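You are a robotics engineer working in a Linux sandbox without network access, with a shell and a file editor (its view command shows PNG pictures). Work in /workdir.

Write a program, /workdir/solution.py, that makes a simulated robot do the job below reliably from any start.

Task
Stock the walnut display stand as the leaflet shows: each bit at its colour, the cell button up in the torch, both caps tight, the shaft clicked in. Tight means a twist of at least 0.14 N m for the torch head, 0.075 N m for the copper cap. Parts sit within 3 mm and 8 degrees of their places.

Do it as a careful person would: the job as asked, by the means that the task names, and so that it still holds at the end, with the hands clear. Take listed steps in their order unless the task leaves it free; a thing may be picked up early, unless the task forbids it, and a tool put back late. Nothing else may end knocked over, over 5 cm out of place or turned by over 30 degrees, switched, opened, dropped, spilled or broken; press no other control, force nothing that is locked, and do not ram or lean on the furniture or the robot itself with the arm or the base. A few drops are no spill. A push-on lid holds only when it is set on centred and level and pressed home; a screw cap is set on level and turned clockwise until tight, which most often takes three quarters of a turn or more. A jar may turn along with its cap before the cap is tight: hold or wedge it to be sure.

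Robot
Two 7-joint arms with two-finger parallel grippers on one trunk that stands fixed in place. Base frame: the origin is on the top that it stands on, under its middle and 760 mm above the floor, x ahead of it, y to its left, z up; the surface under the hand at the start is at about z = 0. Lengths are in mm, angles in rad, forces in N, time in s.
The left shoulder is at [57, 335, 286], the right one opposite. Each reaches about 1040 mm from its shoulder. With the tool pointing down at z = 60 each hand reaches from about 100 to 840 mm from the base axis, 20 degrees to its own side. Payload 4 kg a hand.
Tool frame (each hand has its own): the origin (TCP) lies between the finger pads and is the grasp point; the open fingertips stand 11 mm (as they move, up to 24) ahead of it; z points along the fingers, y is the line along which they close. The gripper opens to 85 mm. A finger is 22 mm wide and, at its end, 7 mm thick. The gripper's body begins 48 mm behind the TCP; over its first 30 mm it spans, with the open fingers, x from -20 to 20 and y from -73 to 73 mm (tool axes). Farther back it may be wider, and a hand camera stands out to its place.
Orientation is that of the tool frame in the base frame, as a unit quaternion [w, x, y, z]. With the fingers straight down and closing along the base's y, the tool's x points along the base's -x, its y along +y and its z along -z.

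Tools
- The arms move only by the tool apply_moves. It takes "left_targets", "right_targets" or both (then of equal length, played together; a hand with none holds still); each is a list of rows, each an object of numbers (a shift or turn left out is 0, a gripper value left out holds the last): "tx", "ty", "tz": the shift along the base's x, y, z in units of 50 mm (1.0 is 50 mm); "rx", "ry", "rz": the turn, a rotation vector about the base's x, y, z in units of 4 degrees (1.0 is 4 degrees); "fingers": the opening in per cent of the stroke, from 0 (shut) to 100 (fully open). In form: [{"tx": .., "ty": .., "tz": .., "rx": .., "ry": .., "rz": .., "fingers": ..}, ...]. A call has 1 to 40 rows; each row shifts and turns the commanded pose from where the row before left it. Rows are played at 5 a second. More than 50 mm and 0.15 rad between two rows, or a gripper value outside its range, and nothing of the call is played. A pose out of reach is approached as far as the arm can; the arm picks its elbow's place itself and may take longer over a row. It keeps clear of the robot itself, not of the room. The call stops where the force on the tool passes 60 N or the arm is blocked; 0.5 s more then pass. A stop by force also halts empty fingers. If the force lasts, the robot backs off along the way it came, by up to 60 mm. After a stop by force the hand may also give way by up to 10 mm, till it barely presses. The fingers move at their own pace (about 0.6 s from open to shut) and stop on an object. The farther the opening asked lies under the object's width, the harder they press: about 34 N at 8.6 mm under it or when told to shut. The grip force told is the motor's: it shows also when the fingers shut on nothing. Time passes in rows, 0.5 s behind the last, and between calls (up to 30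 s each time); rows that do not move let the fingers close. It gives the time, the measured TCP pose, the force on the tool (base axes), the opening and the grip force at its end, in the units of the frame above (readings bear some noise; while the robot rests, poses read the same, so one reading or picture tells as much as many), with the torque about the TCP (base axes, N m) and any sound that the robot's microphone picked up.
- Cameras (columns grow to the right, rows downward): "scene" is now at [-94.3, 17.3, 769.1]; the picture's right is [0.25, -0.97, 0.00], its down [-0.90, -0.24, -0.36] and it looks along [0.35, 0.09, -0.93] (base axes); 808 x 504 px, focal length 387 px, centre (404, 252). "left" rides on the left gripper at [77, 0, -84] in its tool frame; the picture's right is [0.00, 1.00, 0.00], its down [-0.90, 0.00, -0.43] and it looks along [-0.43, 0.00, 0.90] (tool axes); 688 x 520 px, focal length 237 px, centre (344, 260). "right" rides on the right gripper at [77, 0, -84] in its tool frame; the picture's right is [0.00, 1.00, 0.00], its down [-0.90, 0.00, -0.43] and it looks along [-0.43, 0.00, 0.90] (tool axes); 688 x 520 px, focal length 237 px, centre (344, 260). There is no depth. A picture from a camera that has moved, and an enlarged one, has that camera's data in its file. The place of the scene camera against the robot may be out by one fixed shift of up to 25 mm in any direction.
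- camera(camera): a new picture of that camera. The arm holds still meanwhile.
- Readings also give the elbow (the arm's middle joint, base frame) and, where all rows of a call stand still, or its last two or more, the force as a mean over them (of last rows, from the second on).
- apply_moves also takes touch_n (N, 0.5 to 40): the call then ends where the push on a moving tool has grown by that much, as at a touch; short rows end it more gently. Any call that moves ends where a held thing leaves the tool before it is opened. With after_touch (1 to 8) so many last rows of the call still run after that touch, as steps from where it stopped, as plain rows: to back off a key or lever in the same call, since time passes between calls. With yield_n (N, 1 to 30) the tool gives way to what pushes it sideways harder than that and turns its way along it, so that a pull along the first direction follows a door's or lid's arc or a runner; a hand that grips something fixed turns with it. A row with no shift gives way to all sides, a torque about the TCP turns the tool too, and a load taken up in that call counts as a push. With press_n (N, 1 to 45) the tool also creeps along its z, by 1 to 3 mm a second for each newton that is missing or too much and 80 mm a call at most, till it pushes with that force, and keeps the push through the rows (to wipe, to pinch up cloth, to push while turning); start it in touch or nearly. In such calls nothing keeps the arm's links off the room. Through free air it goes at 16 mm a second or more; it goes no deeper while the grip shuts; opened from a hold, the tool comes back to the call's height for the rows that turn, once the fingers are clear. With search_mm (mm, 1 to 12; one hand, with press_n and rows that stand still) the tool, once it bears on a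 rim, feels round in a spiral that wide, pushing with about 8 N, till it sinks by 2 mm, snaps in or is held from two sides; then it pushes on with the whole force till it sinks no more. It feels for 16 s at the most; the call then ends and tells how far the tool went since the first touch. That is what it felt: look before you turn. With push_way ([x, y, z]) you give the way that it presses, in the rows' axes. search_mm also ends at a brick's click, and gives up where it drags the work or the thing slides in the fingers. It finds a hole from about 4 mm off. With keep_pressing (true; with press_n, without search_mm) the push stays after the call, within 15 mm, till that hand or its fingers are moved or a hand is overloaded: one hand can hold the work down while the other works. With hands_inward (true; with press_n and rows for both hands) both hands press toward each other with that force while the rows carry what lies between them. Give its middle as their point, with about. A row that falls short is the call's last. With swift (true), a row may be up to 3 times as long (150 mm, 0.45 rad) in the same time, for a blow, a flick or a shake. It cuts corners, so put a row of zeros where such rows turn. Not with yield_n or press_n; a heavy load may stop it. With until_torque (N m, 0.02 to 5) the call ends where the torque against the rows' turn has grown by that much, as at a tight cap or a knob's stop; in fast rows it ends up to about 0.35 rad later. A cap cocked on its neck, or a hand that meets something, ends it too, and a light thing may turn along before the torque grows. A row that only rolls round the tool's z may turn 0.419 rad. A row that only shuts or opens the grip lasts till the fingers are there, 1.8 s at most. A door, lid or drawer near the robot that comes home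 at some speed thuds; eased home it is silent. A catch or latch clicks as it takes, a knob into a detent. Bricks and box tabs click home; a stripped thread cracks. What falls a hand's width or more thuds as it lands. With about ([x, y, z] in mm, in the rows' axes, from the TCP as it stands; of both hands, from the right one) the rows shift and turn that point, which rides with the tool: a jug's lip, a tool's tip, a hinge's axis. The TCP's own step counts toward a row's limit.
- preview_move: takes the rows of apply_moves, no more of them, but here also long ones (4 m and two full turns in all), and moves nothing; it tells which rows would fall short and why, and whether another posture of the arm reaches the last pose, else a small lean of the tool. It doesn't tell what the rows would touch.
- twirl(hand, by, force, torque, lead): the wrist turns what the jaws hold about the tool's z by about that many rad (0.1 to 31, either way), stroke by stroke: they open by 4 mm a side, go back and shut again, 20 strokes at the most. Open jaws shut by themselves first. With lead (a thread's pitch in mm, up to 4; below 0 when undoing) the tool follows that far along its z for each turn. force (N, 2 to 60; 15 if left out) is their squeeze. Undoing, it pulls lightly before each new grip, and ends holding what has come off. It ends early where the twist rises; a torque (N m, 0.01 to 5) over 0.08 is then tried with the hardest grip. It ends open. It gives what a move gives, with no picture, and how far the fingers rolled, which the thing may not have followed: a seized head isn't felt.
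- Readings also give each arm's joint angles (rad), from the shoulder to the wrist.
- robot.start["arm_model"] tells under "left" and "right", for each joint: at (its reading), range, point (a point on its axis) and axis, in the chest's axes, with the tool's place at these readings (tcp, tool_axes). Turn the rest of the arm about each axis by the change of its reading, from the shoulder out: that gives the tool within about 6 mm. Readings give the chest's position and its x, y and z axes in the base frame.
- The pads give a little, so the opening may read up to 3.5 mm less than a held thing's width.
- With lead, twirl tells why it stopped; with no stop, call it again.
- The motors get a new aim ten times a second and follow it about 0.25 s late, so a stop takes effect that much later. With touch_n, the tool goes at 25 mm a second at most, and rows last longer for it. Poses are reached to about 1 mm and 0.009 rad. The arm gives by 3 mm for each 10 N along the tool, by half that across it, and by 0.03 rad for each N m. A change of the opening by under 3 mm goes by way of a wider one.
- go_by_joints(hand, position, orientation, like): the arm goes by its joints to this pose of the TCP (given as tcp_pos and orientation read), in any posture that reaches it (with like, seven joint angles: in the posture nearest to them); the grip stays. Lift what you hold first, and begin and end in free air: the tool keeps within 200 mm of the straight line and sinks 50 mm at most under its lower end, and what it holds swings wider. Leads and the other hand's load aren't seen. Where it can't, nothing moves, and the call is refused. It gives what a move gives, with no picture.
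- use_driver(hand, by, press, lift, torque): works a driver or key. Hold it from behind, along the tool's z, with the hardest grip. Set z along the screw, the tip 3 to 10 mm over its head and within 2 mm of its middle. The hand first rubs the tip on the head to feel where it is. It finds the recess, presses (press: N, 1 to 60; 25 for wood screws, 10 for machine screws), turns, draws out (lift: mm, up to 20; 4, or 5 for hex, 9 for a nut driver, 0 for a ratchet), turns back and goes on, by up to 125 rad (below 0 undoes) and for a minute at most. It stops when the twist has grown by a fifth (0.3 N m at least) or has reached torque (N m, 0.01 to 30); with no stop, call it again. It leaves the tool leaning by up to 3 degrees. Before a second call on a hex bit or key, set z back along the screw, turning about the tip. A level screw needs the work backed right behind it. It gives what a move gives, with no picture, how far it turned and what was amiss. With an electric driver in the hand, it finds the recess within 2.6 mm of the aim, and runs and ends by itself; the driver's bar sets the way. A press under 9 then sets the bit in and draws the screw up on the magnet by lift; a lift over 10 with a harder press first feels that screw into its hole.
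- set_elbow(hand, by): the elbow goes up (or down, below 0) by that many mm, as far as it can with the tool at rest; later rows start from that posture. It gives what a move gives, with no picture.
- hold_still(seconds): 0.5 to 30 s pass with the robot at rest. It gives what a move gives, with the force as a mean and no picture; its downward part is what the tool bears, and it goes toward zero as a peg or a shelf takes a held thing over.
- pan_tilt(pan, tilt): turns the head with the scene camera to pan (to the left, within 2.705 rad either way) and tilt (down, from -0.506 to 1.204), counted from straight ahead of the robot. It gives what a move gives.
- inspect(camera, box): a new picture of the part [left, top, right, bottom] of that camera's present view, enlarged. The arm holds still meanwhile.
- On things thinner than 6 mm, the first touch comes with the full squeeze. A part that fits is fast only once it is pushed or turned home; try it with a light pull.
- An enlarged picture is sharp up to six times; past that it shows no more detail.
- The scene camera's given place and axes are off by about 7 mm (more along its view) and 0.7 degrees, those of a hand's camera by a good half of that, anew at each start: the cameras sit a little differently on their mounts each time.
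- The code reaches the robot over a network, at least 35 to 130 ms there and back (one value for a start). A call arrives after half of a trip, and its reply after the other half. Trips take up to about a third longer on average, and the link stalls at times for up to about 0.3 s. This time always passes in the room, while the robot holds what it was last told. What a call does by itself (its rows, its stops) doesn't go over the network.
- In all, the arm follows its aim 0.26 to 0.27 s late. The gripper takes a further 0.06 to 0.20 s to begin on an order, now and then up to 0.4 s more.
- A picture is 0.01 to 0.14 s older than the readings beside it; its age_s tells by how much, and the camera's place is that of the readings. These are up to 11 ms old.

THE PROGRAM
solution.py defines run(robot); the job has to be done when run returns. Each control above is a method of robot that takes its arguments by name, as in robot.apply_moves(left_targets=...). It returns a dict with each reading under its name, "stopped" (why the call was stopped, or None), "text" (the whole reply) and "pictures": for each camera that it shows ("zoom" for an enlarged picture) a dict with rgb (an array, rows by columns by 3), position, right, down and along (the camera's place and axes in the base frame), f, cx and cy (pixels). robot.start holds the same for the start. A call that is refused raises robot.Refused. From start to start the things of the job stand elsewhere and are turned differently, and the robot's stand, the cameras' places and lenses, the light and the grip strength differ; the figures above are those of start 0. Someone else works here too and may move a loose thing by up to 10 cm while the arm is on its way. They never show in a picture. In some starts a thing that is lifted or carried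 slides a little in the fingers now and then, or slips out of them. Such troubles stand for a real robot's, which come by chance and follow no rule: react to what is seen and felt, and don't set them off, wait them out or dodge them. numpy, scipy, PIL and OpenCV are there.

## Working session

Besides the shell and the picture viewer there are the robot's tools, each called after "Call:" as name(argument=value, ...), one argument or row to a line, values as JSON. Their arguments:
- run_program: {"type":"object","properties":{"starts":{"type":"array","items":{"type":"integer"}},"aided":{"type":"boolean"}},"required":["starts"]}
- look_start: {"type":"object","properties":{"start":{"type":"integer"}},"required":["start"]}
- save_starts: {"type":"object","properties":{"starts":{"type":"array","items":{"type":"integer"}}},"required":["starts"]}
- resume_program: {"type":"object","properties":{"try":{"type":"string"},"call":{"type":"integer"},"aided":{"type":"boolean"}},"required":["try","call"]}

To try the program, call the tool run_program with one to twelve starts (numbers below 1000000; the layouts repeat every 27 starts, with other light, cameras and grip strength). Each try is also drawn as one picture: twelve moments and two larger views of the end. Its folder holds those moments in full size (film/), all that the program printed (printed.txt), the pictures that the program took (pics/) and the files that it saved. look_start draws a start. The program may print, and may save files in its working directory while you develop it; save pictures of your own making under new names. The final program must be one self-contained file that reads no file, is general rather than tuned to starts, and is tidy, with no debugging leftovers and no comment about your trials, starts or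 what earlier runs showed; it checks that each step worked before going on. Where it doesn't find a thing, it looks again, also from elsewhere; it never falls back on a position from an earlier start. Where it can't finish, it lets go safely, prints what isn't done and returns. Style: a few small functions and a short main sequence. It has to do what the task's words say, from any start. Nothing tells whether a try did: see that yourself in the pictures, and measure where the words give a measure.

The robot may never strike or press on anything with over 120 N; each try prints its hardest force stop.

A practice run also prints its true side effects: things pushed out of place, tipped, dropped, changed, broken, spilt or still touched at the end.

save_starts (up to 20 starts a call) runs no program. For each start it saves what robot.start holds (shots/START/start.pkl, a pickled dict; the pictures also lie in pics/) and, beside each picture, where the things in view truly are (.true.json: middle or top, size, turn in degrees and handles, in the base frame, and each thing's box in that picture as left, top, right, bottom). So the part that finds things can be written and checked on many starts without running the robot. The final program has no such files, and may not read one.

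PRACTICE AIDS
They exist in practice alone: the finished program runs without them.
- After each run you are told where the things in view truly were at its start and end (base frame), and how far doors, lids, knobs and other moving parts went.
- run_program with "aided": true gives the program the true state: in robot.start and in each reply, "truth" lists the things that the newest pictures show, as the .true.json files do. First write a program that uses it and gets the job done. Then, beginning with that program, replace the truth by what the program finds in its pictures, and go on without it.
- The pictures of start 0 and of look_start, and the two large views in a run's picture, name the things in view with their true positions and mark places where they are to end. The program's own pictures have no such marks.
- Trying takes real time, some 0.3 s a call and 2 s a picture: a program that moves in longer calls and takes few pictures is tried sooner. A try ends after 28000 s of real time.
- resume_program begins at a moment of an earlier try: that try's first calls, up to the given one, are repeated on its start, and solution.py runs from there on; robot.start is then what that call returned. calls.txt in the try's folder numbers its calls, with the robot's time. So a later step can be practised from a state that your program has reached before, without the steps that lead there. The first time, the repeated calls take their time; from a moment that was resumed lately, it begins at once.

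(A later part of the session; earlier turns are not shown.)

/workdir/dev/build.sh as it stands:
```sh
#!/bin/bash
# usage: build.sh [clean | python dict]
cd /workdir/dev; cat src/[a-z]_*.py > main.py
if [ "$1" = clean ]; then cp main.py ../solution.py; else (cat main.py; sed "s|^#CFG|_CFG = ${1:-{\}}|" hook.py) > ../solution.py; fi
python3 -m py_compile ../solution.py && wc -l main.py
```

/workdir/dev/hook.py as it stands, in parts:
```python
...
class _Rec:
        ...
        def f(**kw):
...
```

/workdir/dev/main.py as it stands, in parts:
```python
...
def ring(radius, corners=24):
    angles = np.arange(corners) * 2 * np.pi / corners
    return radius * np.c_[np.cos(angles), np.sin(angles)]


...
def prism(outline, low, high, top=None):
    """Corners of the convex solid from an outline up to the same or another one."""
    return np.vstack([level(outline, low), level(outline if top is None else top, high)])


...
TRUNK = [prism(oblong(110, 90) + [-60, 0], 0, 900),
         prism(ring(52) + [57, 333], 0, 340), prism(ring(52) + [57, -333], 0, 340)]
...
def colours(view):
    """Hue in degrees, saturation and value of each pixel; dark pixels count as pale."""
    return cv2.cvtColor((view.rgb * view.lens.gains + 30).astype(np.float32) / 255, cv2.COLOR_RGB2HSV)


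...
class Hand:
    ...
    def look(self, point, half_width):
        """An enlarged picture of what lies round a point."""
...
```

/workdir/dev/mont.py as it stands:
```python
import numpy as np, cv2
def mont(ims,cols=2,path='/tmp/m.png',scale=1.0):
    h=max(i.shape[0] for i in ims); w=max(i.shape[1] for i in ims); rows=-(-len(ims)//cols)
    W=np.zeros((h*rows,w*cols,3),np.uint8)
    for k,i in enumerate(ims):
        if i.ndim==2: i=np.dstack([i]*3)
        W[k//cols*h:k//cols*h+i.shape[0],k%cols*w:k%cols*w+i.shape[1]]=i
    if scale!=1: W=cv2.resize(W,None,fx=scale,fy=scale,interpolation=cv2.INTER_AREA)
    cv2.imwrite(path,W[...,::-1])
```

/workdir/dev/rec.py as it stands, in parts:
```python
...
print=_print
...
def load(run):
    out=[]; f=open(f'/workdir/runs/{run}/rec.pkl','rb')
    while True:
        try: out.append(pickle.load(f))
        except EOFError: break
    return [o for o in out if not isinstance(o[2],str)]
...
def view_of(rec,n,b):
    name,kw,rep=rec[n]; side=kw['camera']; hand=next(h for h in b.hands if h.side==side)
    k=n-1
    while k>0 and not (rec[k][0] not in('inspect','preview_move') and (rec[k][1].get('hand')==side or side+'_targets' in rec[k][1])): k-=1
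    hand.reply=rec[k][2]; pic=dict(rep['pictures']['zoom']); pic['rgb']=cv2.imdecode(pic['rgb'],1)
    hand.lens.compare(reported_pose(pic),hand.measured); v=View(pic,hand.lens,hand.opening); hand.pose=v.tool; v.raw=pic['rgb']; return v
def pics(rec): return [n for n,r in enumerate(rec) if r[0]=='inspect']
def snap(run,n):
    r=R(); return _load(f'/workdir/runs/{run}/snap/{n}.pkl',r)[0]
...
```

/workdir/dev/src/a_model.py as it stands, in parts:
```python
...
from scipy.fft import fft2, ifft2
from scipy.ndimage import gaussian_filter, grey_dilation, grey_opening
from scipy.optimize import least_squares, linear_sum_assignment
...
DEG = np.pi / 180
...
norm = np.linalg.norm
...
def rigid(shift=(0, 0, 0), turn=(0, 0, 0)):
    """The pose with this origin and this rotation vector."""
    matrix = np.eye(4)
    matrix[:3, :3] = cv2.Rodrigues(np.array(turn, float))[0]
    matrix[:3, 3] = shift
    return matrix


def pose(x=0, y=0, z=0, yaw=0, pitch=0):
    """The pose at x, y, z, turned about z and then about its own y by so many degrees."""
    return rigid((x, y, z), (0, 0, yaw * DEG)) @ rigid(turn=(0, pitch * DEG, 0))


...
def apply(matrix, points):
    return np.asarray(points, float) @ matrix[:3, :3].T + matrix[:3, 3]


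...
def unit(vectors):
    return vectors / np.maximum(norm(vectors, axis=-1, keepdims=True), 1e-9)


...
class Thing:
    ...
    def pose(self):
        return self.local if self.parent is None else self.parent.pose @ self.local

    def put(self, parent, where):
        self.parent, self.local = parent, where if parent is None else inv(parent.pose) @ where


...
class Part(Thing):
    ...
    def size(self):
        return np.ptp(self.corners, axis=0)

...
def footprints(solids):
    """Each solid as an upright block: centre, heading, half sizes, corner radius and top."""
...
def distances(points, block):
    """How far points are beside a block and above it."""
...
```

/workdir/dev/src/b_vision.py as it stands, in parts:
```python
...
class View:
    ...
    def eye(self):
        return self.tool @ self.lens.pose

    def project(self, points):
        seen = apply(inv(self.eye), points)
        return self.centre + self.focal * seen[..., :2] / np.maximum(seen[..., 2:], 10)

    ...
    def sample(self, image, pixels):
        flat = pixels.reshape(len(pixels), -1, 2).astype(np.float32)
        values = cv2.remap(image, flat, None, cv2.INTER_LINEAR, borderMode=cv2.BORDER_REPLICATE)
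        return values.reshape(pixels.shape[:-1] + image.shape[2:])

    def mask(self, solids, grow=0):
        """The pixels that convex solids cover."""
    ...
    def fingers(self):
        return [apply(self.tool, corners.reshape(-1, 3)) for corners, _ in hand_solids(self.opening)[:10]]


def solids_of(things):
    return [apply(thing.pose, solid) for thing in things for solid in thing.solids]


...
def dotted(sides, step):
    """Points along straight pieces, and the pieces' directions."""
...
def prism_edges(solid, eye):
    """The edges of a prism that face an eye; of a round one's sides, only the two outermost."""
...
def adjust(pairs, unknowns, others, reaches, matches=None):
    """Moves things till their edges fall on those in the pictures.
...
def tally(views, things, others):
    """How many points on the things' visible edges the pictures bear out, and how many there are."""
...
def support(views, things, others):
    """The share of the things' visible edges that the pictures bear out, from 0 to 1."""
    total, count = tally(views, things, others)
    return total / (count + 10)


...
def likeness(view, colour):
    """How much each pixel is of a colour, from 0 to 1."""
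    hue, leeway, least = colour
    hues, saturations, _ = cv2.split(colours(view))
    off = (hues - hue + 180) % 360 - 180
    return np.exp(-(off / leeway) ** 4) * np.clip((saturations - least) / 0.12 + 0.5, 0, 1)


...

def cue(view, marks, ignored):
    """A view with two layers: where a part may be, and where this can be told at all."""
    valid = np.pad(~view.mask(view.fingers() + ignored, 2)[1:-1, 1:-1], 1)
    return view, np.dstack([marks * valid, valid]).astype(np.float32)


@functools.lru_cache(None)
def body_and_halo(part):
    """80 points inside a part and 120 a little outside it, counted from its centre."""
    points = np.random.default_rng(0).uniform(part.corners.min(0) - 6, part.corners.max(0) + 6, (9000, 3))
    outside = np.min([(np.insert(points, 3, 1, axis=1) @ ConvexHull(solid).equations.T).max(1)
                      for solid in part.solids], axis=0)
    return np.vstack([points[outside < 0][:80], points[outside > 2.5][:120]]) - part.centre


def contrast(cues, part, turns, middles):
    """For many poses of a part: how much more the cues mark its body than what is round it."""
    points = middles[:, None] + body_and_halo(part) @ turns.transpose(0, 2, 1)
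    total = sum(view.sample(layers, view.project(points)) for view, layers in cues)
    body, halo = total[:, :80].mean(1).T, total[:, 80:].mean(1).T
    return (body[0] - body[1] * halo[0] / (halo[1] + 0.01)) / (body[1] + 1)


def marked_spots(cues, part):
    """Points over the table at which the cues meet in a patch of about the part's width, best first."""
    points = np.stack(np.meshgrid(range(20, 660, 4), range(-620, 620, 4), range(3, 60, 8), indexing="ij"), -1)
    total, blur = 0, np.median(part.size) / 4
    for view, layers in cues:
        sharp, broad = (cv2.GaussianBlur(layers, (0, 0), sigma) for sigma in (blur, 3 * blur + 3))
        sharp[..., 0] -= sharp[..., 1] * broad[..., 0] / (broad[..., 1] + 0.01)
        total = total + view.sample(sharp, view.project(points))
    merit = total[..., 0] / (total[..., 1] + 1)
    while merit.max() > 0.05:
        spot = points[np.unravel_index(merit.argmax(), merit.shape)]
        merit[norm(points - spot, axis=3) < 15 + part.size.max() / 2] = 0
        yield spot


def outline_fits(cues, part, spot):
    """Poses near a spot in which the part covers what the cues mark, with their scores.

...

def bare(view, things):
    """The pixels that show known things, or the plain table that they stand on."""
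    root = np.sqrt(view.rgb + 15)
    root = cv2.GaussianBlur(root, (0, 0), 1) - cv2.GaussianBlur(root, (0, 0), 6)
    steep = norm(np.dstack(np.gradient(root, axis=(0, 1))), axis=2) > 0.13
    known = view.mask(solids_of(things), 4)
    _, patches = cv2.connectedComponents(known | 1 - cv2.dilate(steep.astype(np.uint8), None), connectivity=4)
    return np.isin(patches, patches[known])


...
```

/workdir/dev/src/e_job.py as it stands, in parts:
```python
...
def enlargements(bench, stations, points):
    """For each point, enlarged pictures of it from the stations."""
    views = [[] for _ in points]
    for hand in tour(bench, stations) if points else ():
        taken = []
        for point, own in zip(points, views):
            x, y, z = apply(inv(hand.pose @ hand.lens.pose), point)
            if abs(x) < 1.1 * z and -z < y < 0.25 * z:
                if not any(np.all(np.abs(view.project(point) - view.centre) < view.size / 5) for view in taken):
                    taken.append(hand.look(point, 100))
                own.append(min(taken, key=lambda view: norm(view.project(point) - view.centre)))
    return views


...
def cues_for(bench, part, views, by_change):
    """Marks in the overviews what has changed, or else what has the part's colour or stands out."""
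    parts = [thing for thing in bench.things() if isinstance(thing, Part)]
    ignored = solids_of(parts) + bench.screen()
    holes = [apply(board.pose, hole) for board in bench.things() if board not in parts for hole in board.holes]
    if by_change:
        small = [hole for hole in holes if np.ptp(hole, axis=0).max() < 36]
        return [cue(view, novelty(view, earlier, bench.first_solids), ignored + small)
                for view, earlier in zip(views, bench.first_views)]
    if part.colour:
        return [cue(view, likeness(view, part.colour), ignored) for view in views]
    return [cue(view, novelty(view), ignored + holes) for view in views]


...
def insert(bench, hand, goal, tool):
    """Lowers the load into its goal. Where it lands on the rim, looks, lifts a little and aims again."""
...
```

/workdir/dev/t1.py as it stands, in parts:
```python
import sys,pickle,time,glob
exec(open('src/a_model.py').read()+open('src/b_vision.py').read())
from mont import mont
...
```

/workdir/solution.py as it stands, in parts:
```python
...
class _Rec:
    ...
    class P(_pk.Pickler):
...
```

View /tmp/m.png

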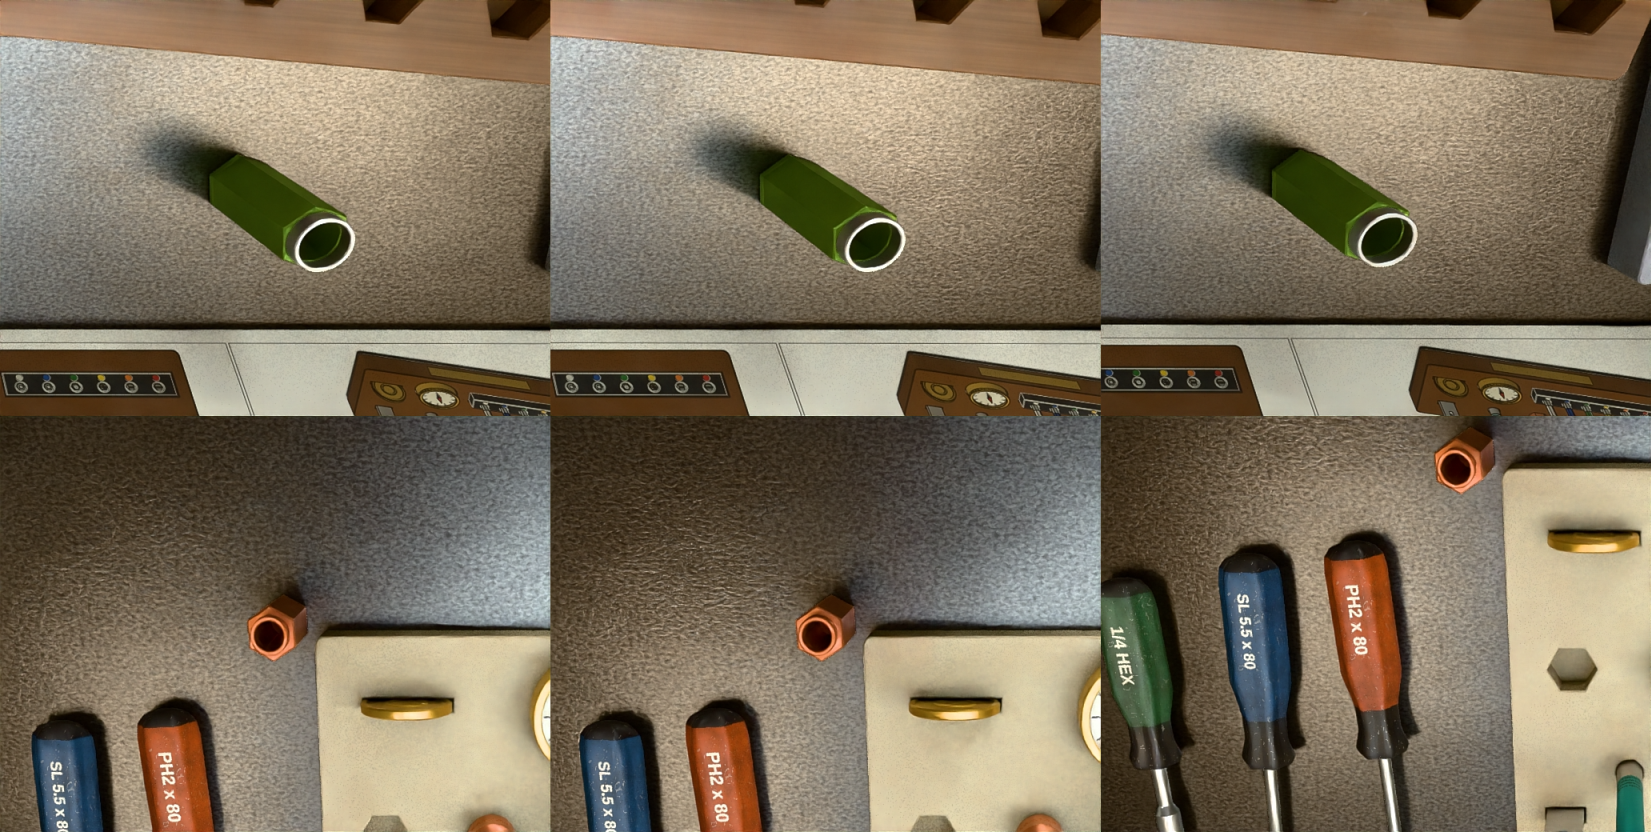

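```bash
cd /workdir/dev; python3 - <<'E'
import re
p='src/b_vision.py'; s=open(p).read()
a=s.index('def cue(view'); b=s.index('def bare(view')
new='''def cue(view, marks, ignored):
    """A view with layers for outlines: whether a pixel counts, whether it may be the part's, its colour."""
    valid = np.pad(~view.mask(view.fingers() + ignored, 2)[1:-1, 1:-1], 1)
    root = np.sqrt(cv2.GaussianBlur(view.rgb, (0, 0), view.focal / 900) + 15)
    tones = 2 * root - root.mean(2, keepdims=True)
    return view, np.dstack([valid, marks * valid]).astype(np.float32), tones


def without_large_patches(view, marks, part):
    """Clears the patches that are much larger than the part can look."""
    _, patches, stats, _ = cv2.connectedComponentsWithStats((marks > 0.4).astype(np.uint8), connectivity=4)
    most = 3 * np.prod(np.sort(part.size)[1:]) * (view.focal / view.eye[2, 3]) ** 2
    return marks * cv2.erode((stats[patches, cv2.CC_STAT_AREA] < most) | (patches == 0) + np.uint8(0), None)


def marked_spots(cues, part):
    """Points over the table at which the cues meet in a patch of about the part's width, best first."""
    points = np.stack(np.meshgrid(range(20, 660, 4), range(-620, 620, 4), range(3, 60, 8), indexing="ij"), -1)
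    total, blur = 0, np.median(part.size) / 4
    for view, layers, _ in cues:
        sharp, broad = (cv2.GaussianBlur(layers, (0, 0), sigma) for sigma in (blur, 3 * blur + 3))
        sharp[..., 1] -= sharp[..., 0] * broad[..., 1] / (broad[..., 0] + 0.01)
        total = total + view.sample(sharp, view.project(points))
    merit = total[..., 1] / (total[..., 0] + 1)
    while merit.max() > 0.05:
        spot = points[np.unravel_index(merit.argmax(), merit.shape)]
        merit[norm(points - spot, axis=3) < 15 + part.size.max() / 2] = 0
        yield spot


@functools.lru_cache(None)
def outlines(part):
    """300 directions round a part and, as seen from each, 40 points on its outline with their normals."""
    heights, angles = np.linspace(-0.997, 0.997, 300), 2.39996 * np.arange(300)
    towards = np.c_[np.sqrt(1 - heights ** 2)[:, None] * np.c_[np.cos(angles), np.sin(angles)], heights]
    solids, table = [solid - part.centre for solid in part.solids], []
    for toward in towards:
        points, directions = dotted(np.vstack([prism_edges(solid, 1e4 * toward) for solid in solids]), 0.5)
        normals = unit(np.cross(directions, toward))
        points, normals, plane = np.vstack([points, points]), np.vstack([normals, -normals]), null_space([toward])
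        beside = np.insert((points + 0.4 * normals) @ plane, 2, 1, axis=1)
        outside = np.all([(beside @ ConvexHull(solid @ plane).equations.T).max(1) > 0.2 for solid in solids], 0)
        weights = np.cumsum(outside * np.tile(norm(np.cross(directions, toward), axis=1), 2))
        chosen = np.searchsorted(weights, (np.arange(40) + 0.5) / 40 * weights[-1])
        table.append([points[chosen], normals[chosen]])
    return towards, np.array(table)


def outline_scores(cues, part, turns, middles, width):
    """For many poses of a part: how well the marks end, and the colours change, across its outline."""
    towards, table = outlines(part)
    total, count = 0, 40
    for view, layers, tones in cues:
        toward = np.einsum("ni,nij->nj", view.eye[:3, 3] - middles, turns)
        points, normals = np.moveaxis(table[(toward @ towards.T).argmax(1)] @ turns[:, None].swapaxes(2, 3), 1, 0)
        across = max(width, 1.2 * view.eye[2, 3] / view.focal)
        inner, outer = (view.project(middles[:, None] + points + by * normals)
                        for by in (-min(across, part.size.min() / 2), across))
        step = np.sum((view.sample(tones, inner) - view.sample(tones, outer)) ** 2, axis=2)
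        inner, outer = view.sample(layers, inner), view.sample(layers, outer)
        valid = inner[..., 0] * outer[..., 0]
        total = total + np.sum(valid * (inner[..., 1] - outer[..., 1] + 0.6 * step / (step + 6)), axis=1)
        count = count + valid.sum(1)
    return total / count


def outline_fits(cues, part, spot, boards):
    """Poses near a spot in which the part's outline fits the cues, with their scores, the best first.

    Swarms of poses on the foot, on the head and lying in eight directions each breed their best.
    Ten swarms rest flat on the table or a board; ten more may lean.
    """
    random = np.random.default_rng(0)
    rests = [(0, 0), (0, 180), *((yaw, 90) for yaw in range(0, 360, 45))]
    angles = np.c_[np.repeat(rests * 2, 48, axis=0), random.uniform(0, 360, 960)]
    leans, middles = np.arange(960) >= 480, np.tile(spot, (960, 1))
    for spread in np.geomspace(1, 0.03, 16):
        angles = angles + random.normal(0, spread, (960, 3)) * np.c_[14 + 90 * (angles[:, 1] % 180 == 0), 14 * leans, leans + 20]
        turns = Rotation.from_euler("ZYZ", angles, degrees=True).as_matrix()
        middles = middles + np.einsum("nij,nj->ni", turns, random.normal(0, spread * (3 + part.size / 6), (960, 3)))
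        lowest = middles[:, 2] + (turns[:, 2] @ (part.corners - part.centre).T).min(1)
        middles[:, 2] += np.where(leans, np.clip(lowest, 0, 45), floor_under(middles, boards)) - lowest
        scores = outline_scores(cues, part, turns, middles, 7 * np.sqrt(spread)) * (1 - 0.1 * leans)
        best = np.argsort(-scores.reshape(20, 48))[:, :6] + 48 * np.arange(20)[:, None]
        angles, middles = angles[np.repeat(best, 8)], middles[np.repeat(best, 8)]
    poses = [rigid(middle, turn) @ rigid(-part.centre)
             for middle, turn in zip(middles[::48], Rotation.from_matrix(turns[best[:, 0]]).as_rotvec())]
    return sorted(zip(scores[best[:, 0]], poses), key=lambda fit: -fit[0])


def floor_under(points, boards):
    """The height of the table, or of the stand or tray, under points."""
    return np.max([block[-1] * (distances(points, block)[0] == 0) for block in footprints(solids_of(boards))], axis=0)


def sightings(cues, part, boards):
    """The middles of up to three places where the part may be, the likeliest first."""
    fits = sorted((outline_fits(cues, part, spot, boards)[0] for spot in itertools.islice(marked_spots(cues, part), 8)),
                  key=lambda fit: -fit[0])
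    places = []
    for score, where in fits:
        middle = apply(where, part.centre)
        if score > 0.7 * fits[0][0] and all(norm(middle - place) > 25 for place in places):
            places.append(middle)
    return places[:3]


def fit_freely(views, part, others, guesses):
    """Gives the part that pose near the guesses which explains most edges; gives its support."""
    def fit(guess, reaches):
        part.put(None, guess)
        axes = part.pose @ rigid(part.centre)
        adjust([(view, part) for view in views], [(part, axes, (2, 2, 2, 4, 4, 8))], others, reaches)
        total, count = tally(views, [part], others)
        return total - 0.3 * count, part.pose

    rolls = {24: (0,), 6: (0, 20, 40), 2: (0, 90, 180, 270)}[part.faces]
    fits = sorted((fit(guess @ pose(yaw=roll), (2, 1.2)) for guess in guesses for roll in rolls),
                  key=lambda fit: -fit[0])
    part.local = max((fit(guess, (1.2, 0.8)) for _, guess in fits[:3]), key=lambda fit: fit[0])[1]
    return support(views, [part], others)


'''
open(p,'w').write(s[:a]+new+s[b:])
p='src/a_model.py'; s=open(p).read()
s=s.replace("from scipy.ndimage","from scipy.linalg import null_space\nfrom scipy.ndimage"); open(p,'w').write(s)
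p='src/e_job.py'; s=open(p).read()
s=s.replace("view.project(point) - view.centre","view.project(point) - view.size / 2")
s=s.replace("cue(view, likeness(view, part.colour), ignored)","cue(view, without_large_patches(view, likeness(view, part.colour), part), ignored)")
open(p,'w').write(s)
E
./build.sh "{}"; cat > t10.py <<'E'
# offline: sightings on the first overviews of survey runs
exec(open('rec.py').read())
TR=pickle.load(open('truth.pkl','rb'))
NM=['torch barrel','driver handle','copper capsule','purple cell']
for run in sys.argv[1:]:
    n=int(run.split('start')[1]); T=TR[n%27]
    sn=sorted(int(f[:-4]) for f in _os.listdir(f'/workdir/runs/{run}/snap'))
    b=snap(run,sn[1]); rec=load(run); views=[view_of(rec,k,b) for k in pics(rec)[:6]]
    for p in b.parts[:4]: p.parent=p.local=None
    boards=[b.stand,*b.trays]
    for p,nm in zip(b.parts,NM):
        t=time.time(); cues=cues_for(b,p,views,False); out=[]
        for spot in itertools.islice(marked_spots(cues,p),8):
            s,w=outline_fits(cues,p,spot,boards)[0]; off=norm(apply(w,p.centre)-T[nm]['centre'])
            out.append(f"{s:.2f}"+(f"*({off:.1f} t{np.arccos(w[2,2])/DEG:.0f})" if off<25 else f"{apply(w,p.centre)[:2].round().astype(int)}" if s>0.5 else ''))
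        print(n,p.name,T[nm]['tilt'],T[nm]['foot_top_z'][0],' '.join(out),round(time.time()-t))
E
python3 t10.py 018_start3 018_start6 & python3 t10.py 018_start20 018_start21 > /tmp/o2; wait; cat /tmp/o2
```

```text
1735 main.pyTraceback (most recent call last):
  File "/workdir/dev/t10.py", line 7, in <module>
    sn=sorted(int(f[:-4]) for f in _os.listdir(f'/workdir/runs/{run}/snap'))
  File "/workdir/dev/t10.py", line 7, in <genexpr>
    sn=sorted(int(f[:-4]) for f in _os.listdir(f'/workdir/runs/{run}/snap'))
              ~~~^^^^^^^^
ValueError: invalid literal for int() with base 10: 'img2'
Traceback (most recent call last):
  File "/workdir/dev/t10.py", line 7, in <module>
    sn=sorted(int(f[:-4]) for f in _os.listdir(f'/workdir/runs/{run}/snap'))
  File "/workdir/dev/t10.py", line 7, in <genexpr>
    sn=sorted(int(f[:-4]) for f in _os.listdir(f'/workdir/runs/{run}/snap'))
              ~~~^^^^^^^^
ValueError: invalid literal for int() with base 10: 'img2'
```

```bash
cd /workdir/dev; cat >> rec.py <<'E'
def snaps(run): return sorted(int(f[:-4]) for f in _os.listdir(f'/workdir/runs/{run}/snap') if f.endswith('.pkl'))
E
sed -i 's/^    sn=sorted.*/    sn=snaps(run)/' t10.py; export OMP_NUM_THREADS=1; python3 t10.py 018_start3 018_start6 & python3 t10.py 018_start20 018_start21 > /tmp/o2; wait; cat /tmp/o2
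```

```text
3 torch barrel 0 0.0 0.74*(0.9 t0) 0.74*(1.1 t0) 0.22 0.74*(0.9 t0) 0.18 0.13 0.20 0.25 11
3 driver handle 90 0.0 0.49 0.48 0.57[ 261 -436] 0.84*(0.3 t90) 0.43 0.57[ 261 -436] 0.31 0.23 11
3 copper capsule 0 0.0 0.87*(0.7 t0) 0.86*(0.7 t0) 0.39 0.57[362 207] 0.39 0.28 0.45 0.36 10
3 cell 0 0.0 0.78*(1.3 t0) 0.78*(1.3 t0) 0.14 0.10 0.11 0.14 0.15 0.33 11
6 torch barrel 0 0.0 0.73*(0.7 t0) 0.74*(0.7 t0) 0.16 0.72*(0.6 t0) 0.17 0.17 0.18 0.22 10
6 driver handle 0 0.0 0.62[ 261 -288] 0.32 0.43 0.26 0.51*(0.9 t0) 0.33 0.39 0.28 10
6 copper capsule 90 -4.0 0.33 0.41 0.42 0.53[491 353] 0.28 0.51[491 353] 0.34 0.46 11
6 cell 0 0.0 0.55*(1.5 t180) 0.55*(1.6 t180) 4
20 torch barrel 0 5.0 0.65*(13.5 t0) 0.40*(21.9 t90) 0.64*(12.8 t8) 0.18 0.24 0.26 0.27 0.24 11
20 driver handle 0 5.0 0.67*(13.5 t0) 0.62[ 211 -238] 0.31 0.57[ 192 -239] 0.34 0.36 0.29 0.33 11
20 copper capsule 0 0.0 0.54[279 405] 0.27 0.64*(1.8 t0) 0.32 0.26 0.46 0.40 0.41 10
20 cell 0 0.0 0.75*(1.7 t180) 0.76*(1.8 t180) 0.37 5
21 torch barrel 0 5.0 0.66*(13.5 t0) 0.25 0.33 0.24 0.20 0.29 0.29 0.24 11
21 driver handle 0 0.0 0.71*(0.5 t0) 0.56[ 211 -338] 0.26 0.32 0.26 0.44 0.35 0.30 11
21 copper capsule 90 0.0 0.44 0.38 0.38 0.30 0.30 0.39 0.30 0.46 10
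21 cell 0 0.0 0.77*(1.3 t180) 0.77*(1.3 t180) 0.21 0.37 0.20 0.15 0.77*(1.3 t180) 0.14 11
```

```bash
cd /workdir/dev; cat > a.py <<'E'
exec(open('rec.py').read())
ims=[]
for run,k in (('018_start6',2),('018_start21',2)):
    b=snap(run,snaps(run)[1]); rec=load(run); views=[view_of(rec,k,b) for k in pics(rec)[:6]]
    for p in b.parts[:4]: p.parent=p.local=None
    cues=cues_for(b,b.parts[k],views,False)
    for i in (0,4):
        v,l,_=cues[i]; im=v.raw.copy(); im[l[...,0]==0]//=3; im[...,1]=np.maximum(im[...,1],255*l[...,1]); ims+=[v.raw,im]
    pt=np.array([156,-191,9] if '6' in run else [103,-270,9])
    for v in views: print(v.project(pt).round(), v.sample(colours(v),v.project(pt[None]+0.))[0], v.lens.gains)
mont(ims,cols=4,scale=0.7)
E
python3 a.py
```

```text
[333. 117.] [18.71  0.51  0.83] [0.93 0.98 1.1 ]
[-70. 121.] [30.32  0.28  0.24] [0.94 0.98 1.09]
[596. -55.] [36.34  0.14  0.94] [0.93 0.98 1.1 ]
[-394.  -51.] [29.63  0.28  0.21] [0.94 0.98 1.09]
[469. 274.] [2.5  0.19 1.04] [0.93 0.98 1.1 ]
[-149.  274.] [34.92  0.26  0.28] [0.94 0.98 1.09]
[252.  52.] [21.    0.57  0.8 ] [0.94 0.98 1.08]
[-184.   57.] [25.08  0.18  0.17] [0.94 0.99 1.09]
[ 519. -151.] [42.97  0.13  1.01] [0.94 0.98 1.08]
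[-561. -145.] [24.34  0.5   0.45] [0.94 0.99 1.09]
[404. 223.] [25.66  0.3   1.06] [0.94 0.98 1.08]
[-255.  226.] [15.65  0.15  0.18] [0.94 0.99 1.09]
```

View /tmp/m.png

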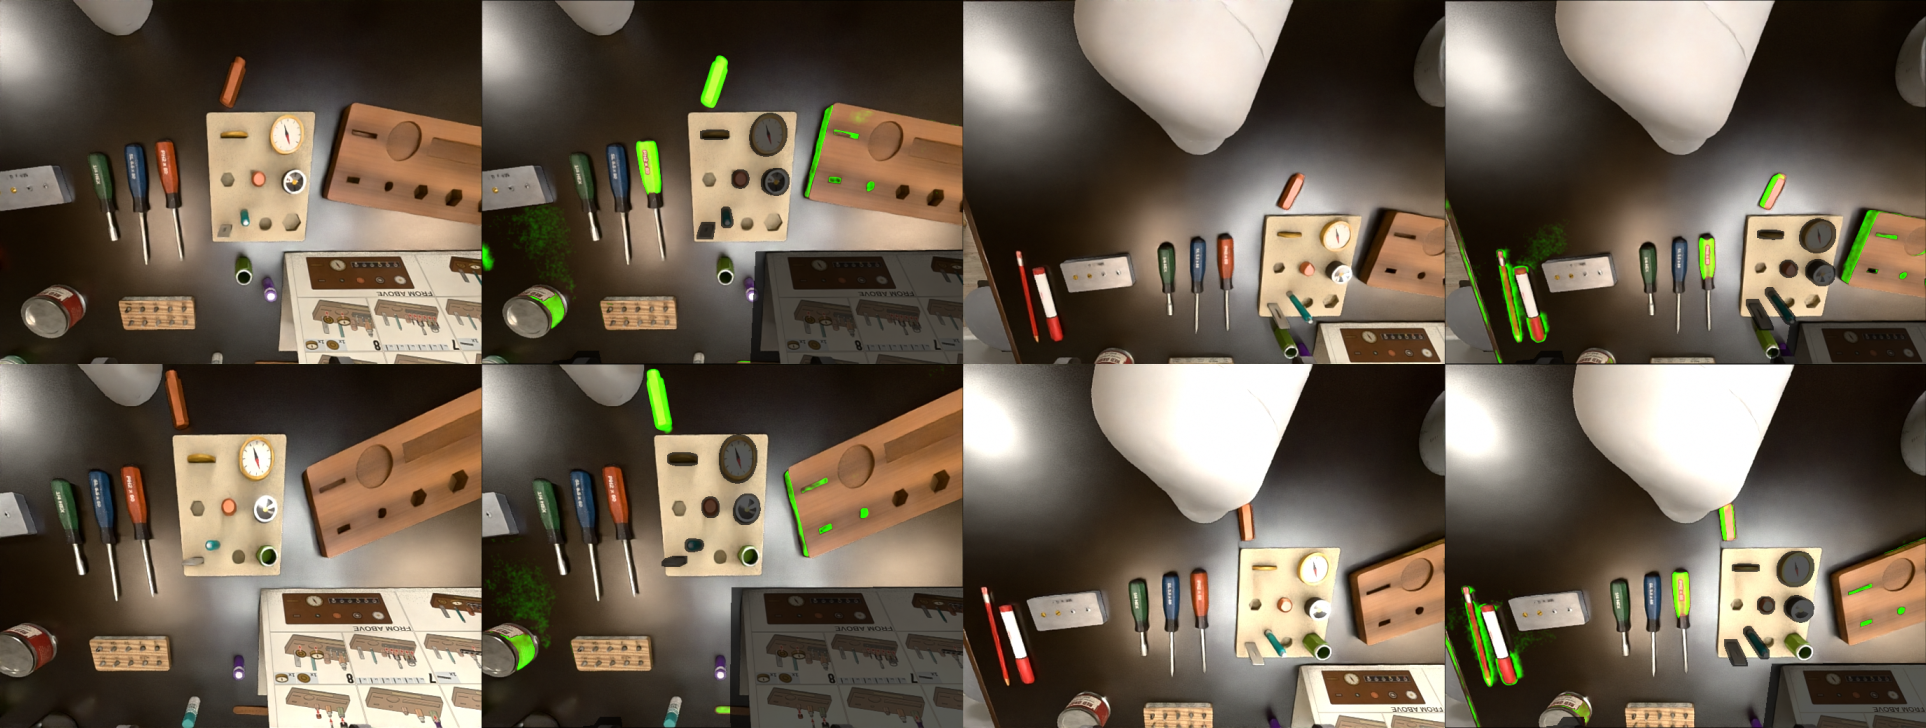

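```bash
cd /workdir/dev; cat > a.py <<'E'
exec(open('rec.py').read())
ims=[]
for run,k in (('018_start6',2),('018_start21',2)):
    b=snap(run,snaps(run)[1]); rec=load(run); P=pics(rec); 
    for n in P[:6]+[n for n in P if rec[n][1]['box'][2]-rec[n][1]['box'][0]==398][6:]:
        if (run[-1]=='6')==(n>20): continue
        v=view_of(rec,n,b); im=v.raw.copy()
        S=[prism(ring(45)+[57,333*s],0,380,ring(62)+[57,333*s]) for s in (1,-1)]+TRUNK[:1]
        m=v.mask(S); im[m^v.mask(S,-1)]=(255,0,255); ims.append(im)
mont(ims,cols=4,scale=0.6)
E
python3 a.py
```

```text
(no output)
```

View /tmp/m.png

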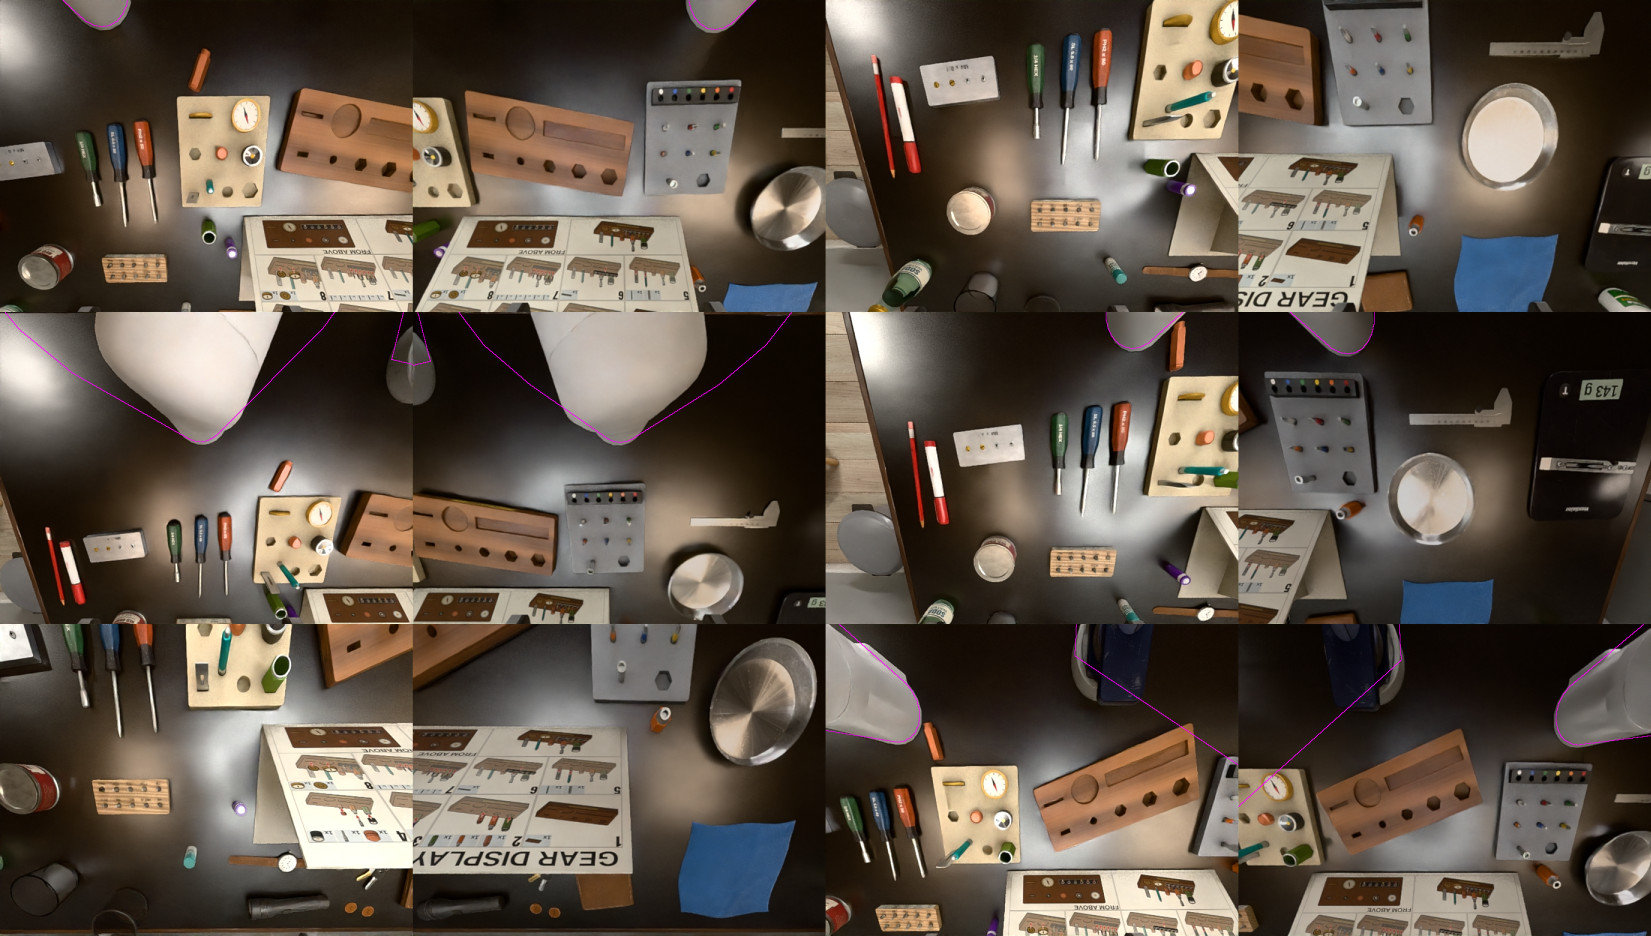

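```bash
cd /workdir/dev; cat > a.py <<'E'
exec(open('rec.py').read())
ims=[]
for run,ns in (('018_start6',(9,10)),('018_start21',None)):
    b=snap(run,snaps(run)[1]); rec=load(run); P=pics(rec)
    ns=ns or [n for n in P if rec[n][1]['box'][2]-rec[n][1]['box'][0]==398][6:10]
    for n in ns:
        v=view_of(rec,n,b); im=cv2.resize(v.raw,None,fx=1.5,fy=1.5)
        for s in (1,-1):
            for pts,c in (([[210*s,0,0],[210*s,144,260],[210*s,288,0],[210*s,0,0]],(255,0,255)),([[225*s,0,0],[225*s,230,0]],(0,255,0))):
                q=v.project(apply(b.leaflet.pose,np.array(pts)))*1.5
                cv2.polylines(im,[q.astype(np.int32)],False,c,1)
        x,y=(v.project(apply(b.leaflet.pose,[210 if rec[n][1]['camera']=='right' else -210,130,60]))*1.5).astype(int)
        ims.append(cv2.getRectSubPix(im,(500,500),(float(x),float(y))))
mont(ims,cols=3)
E
python3 a.py
```

```text
(no output)
```

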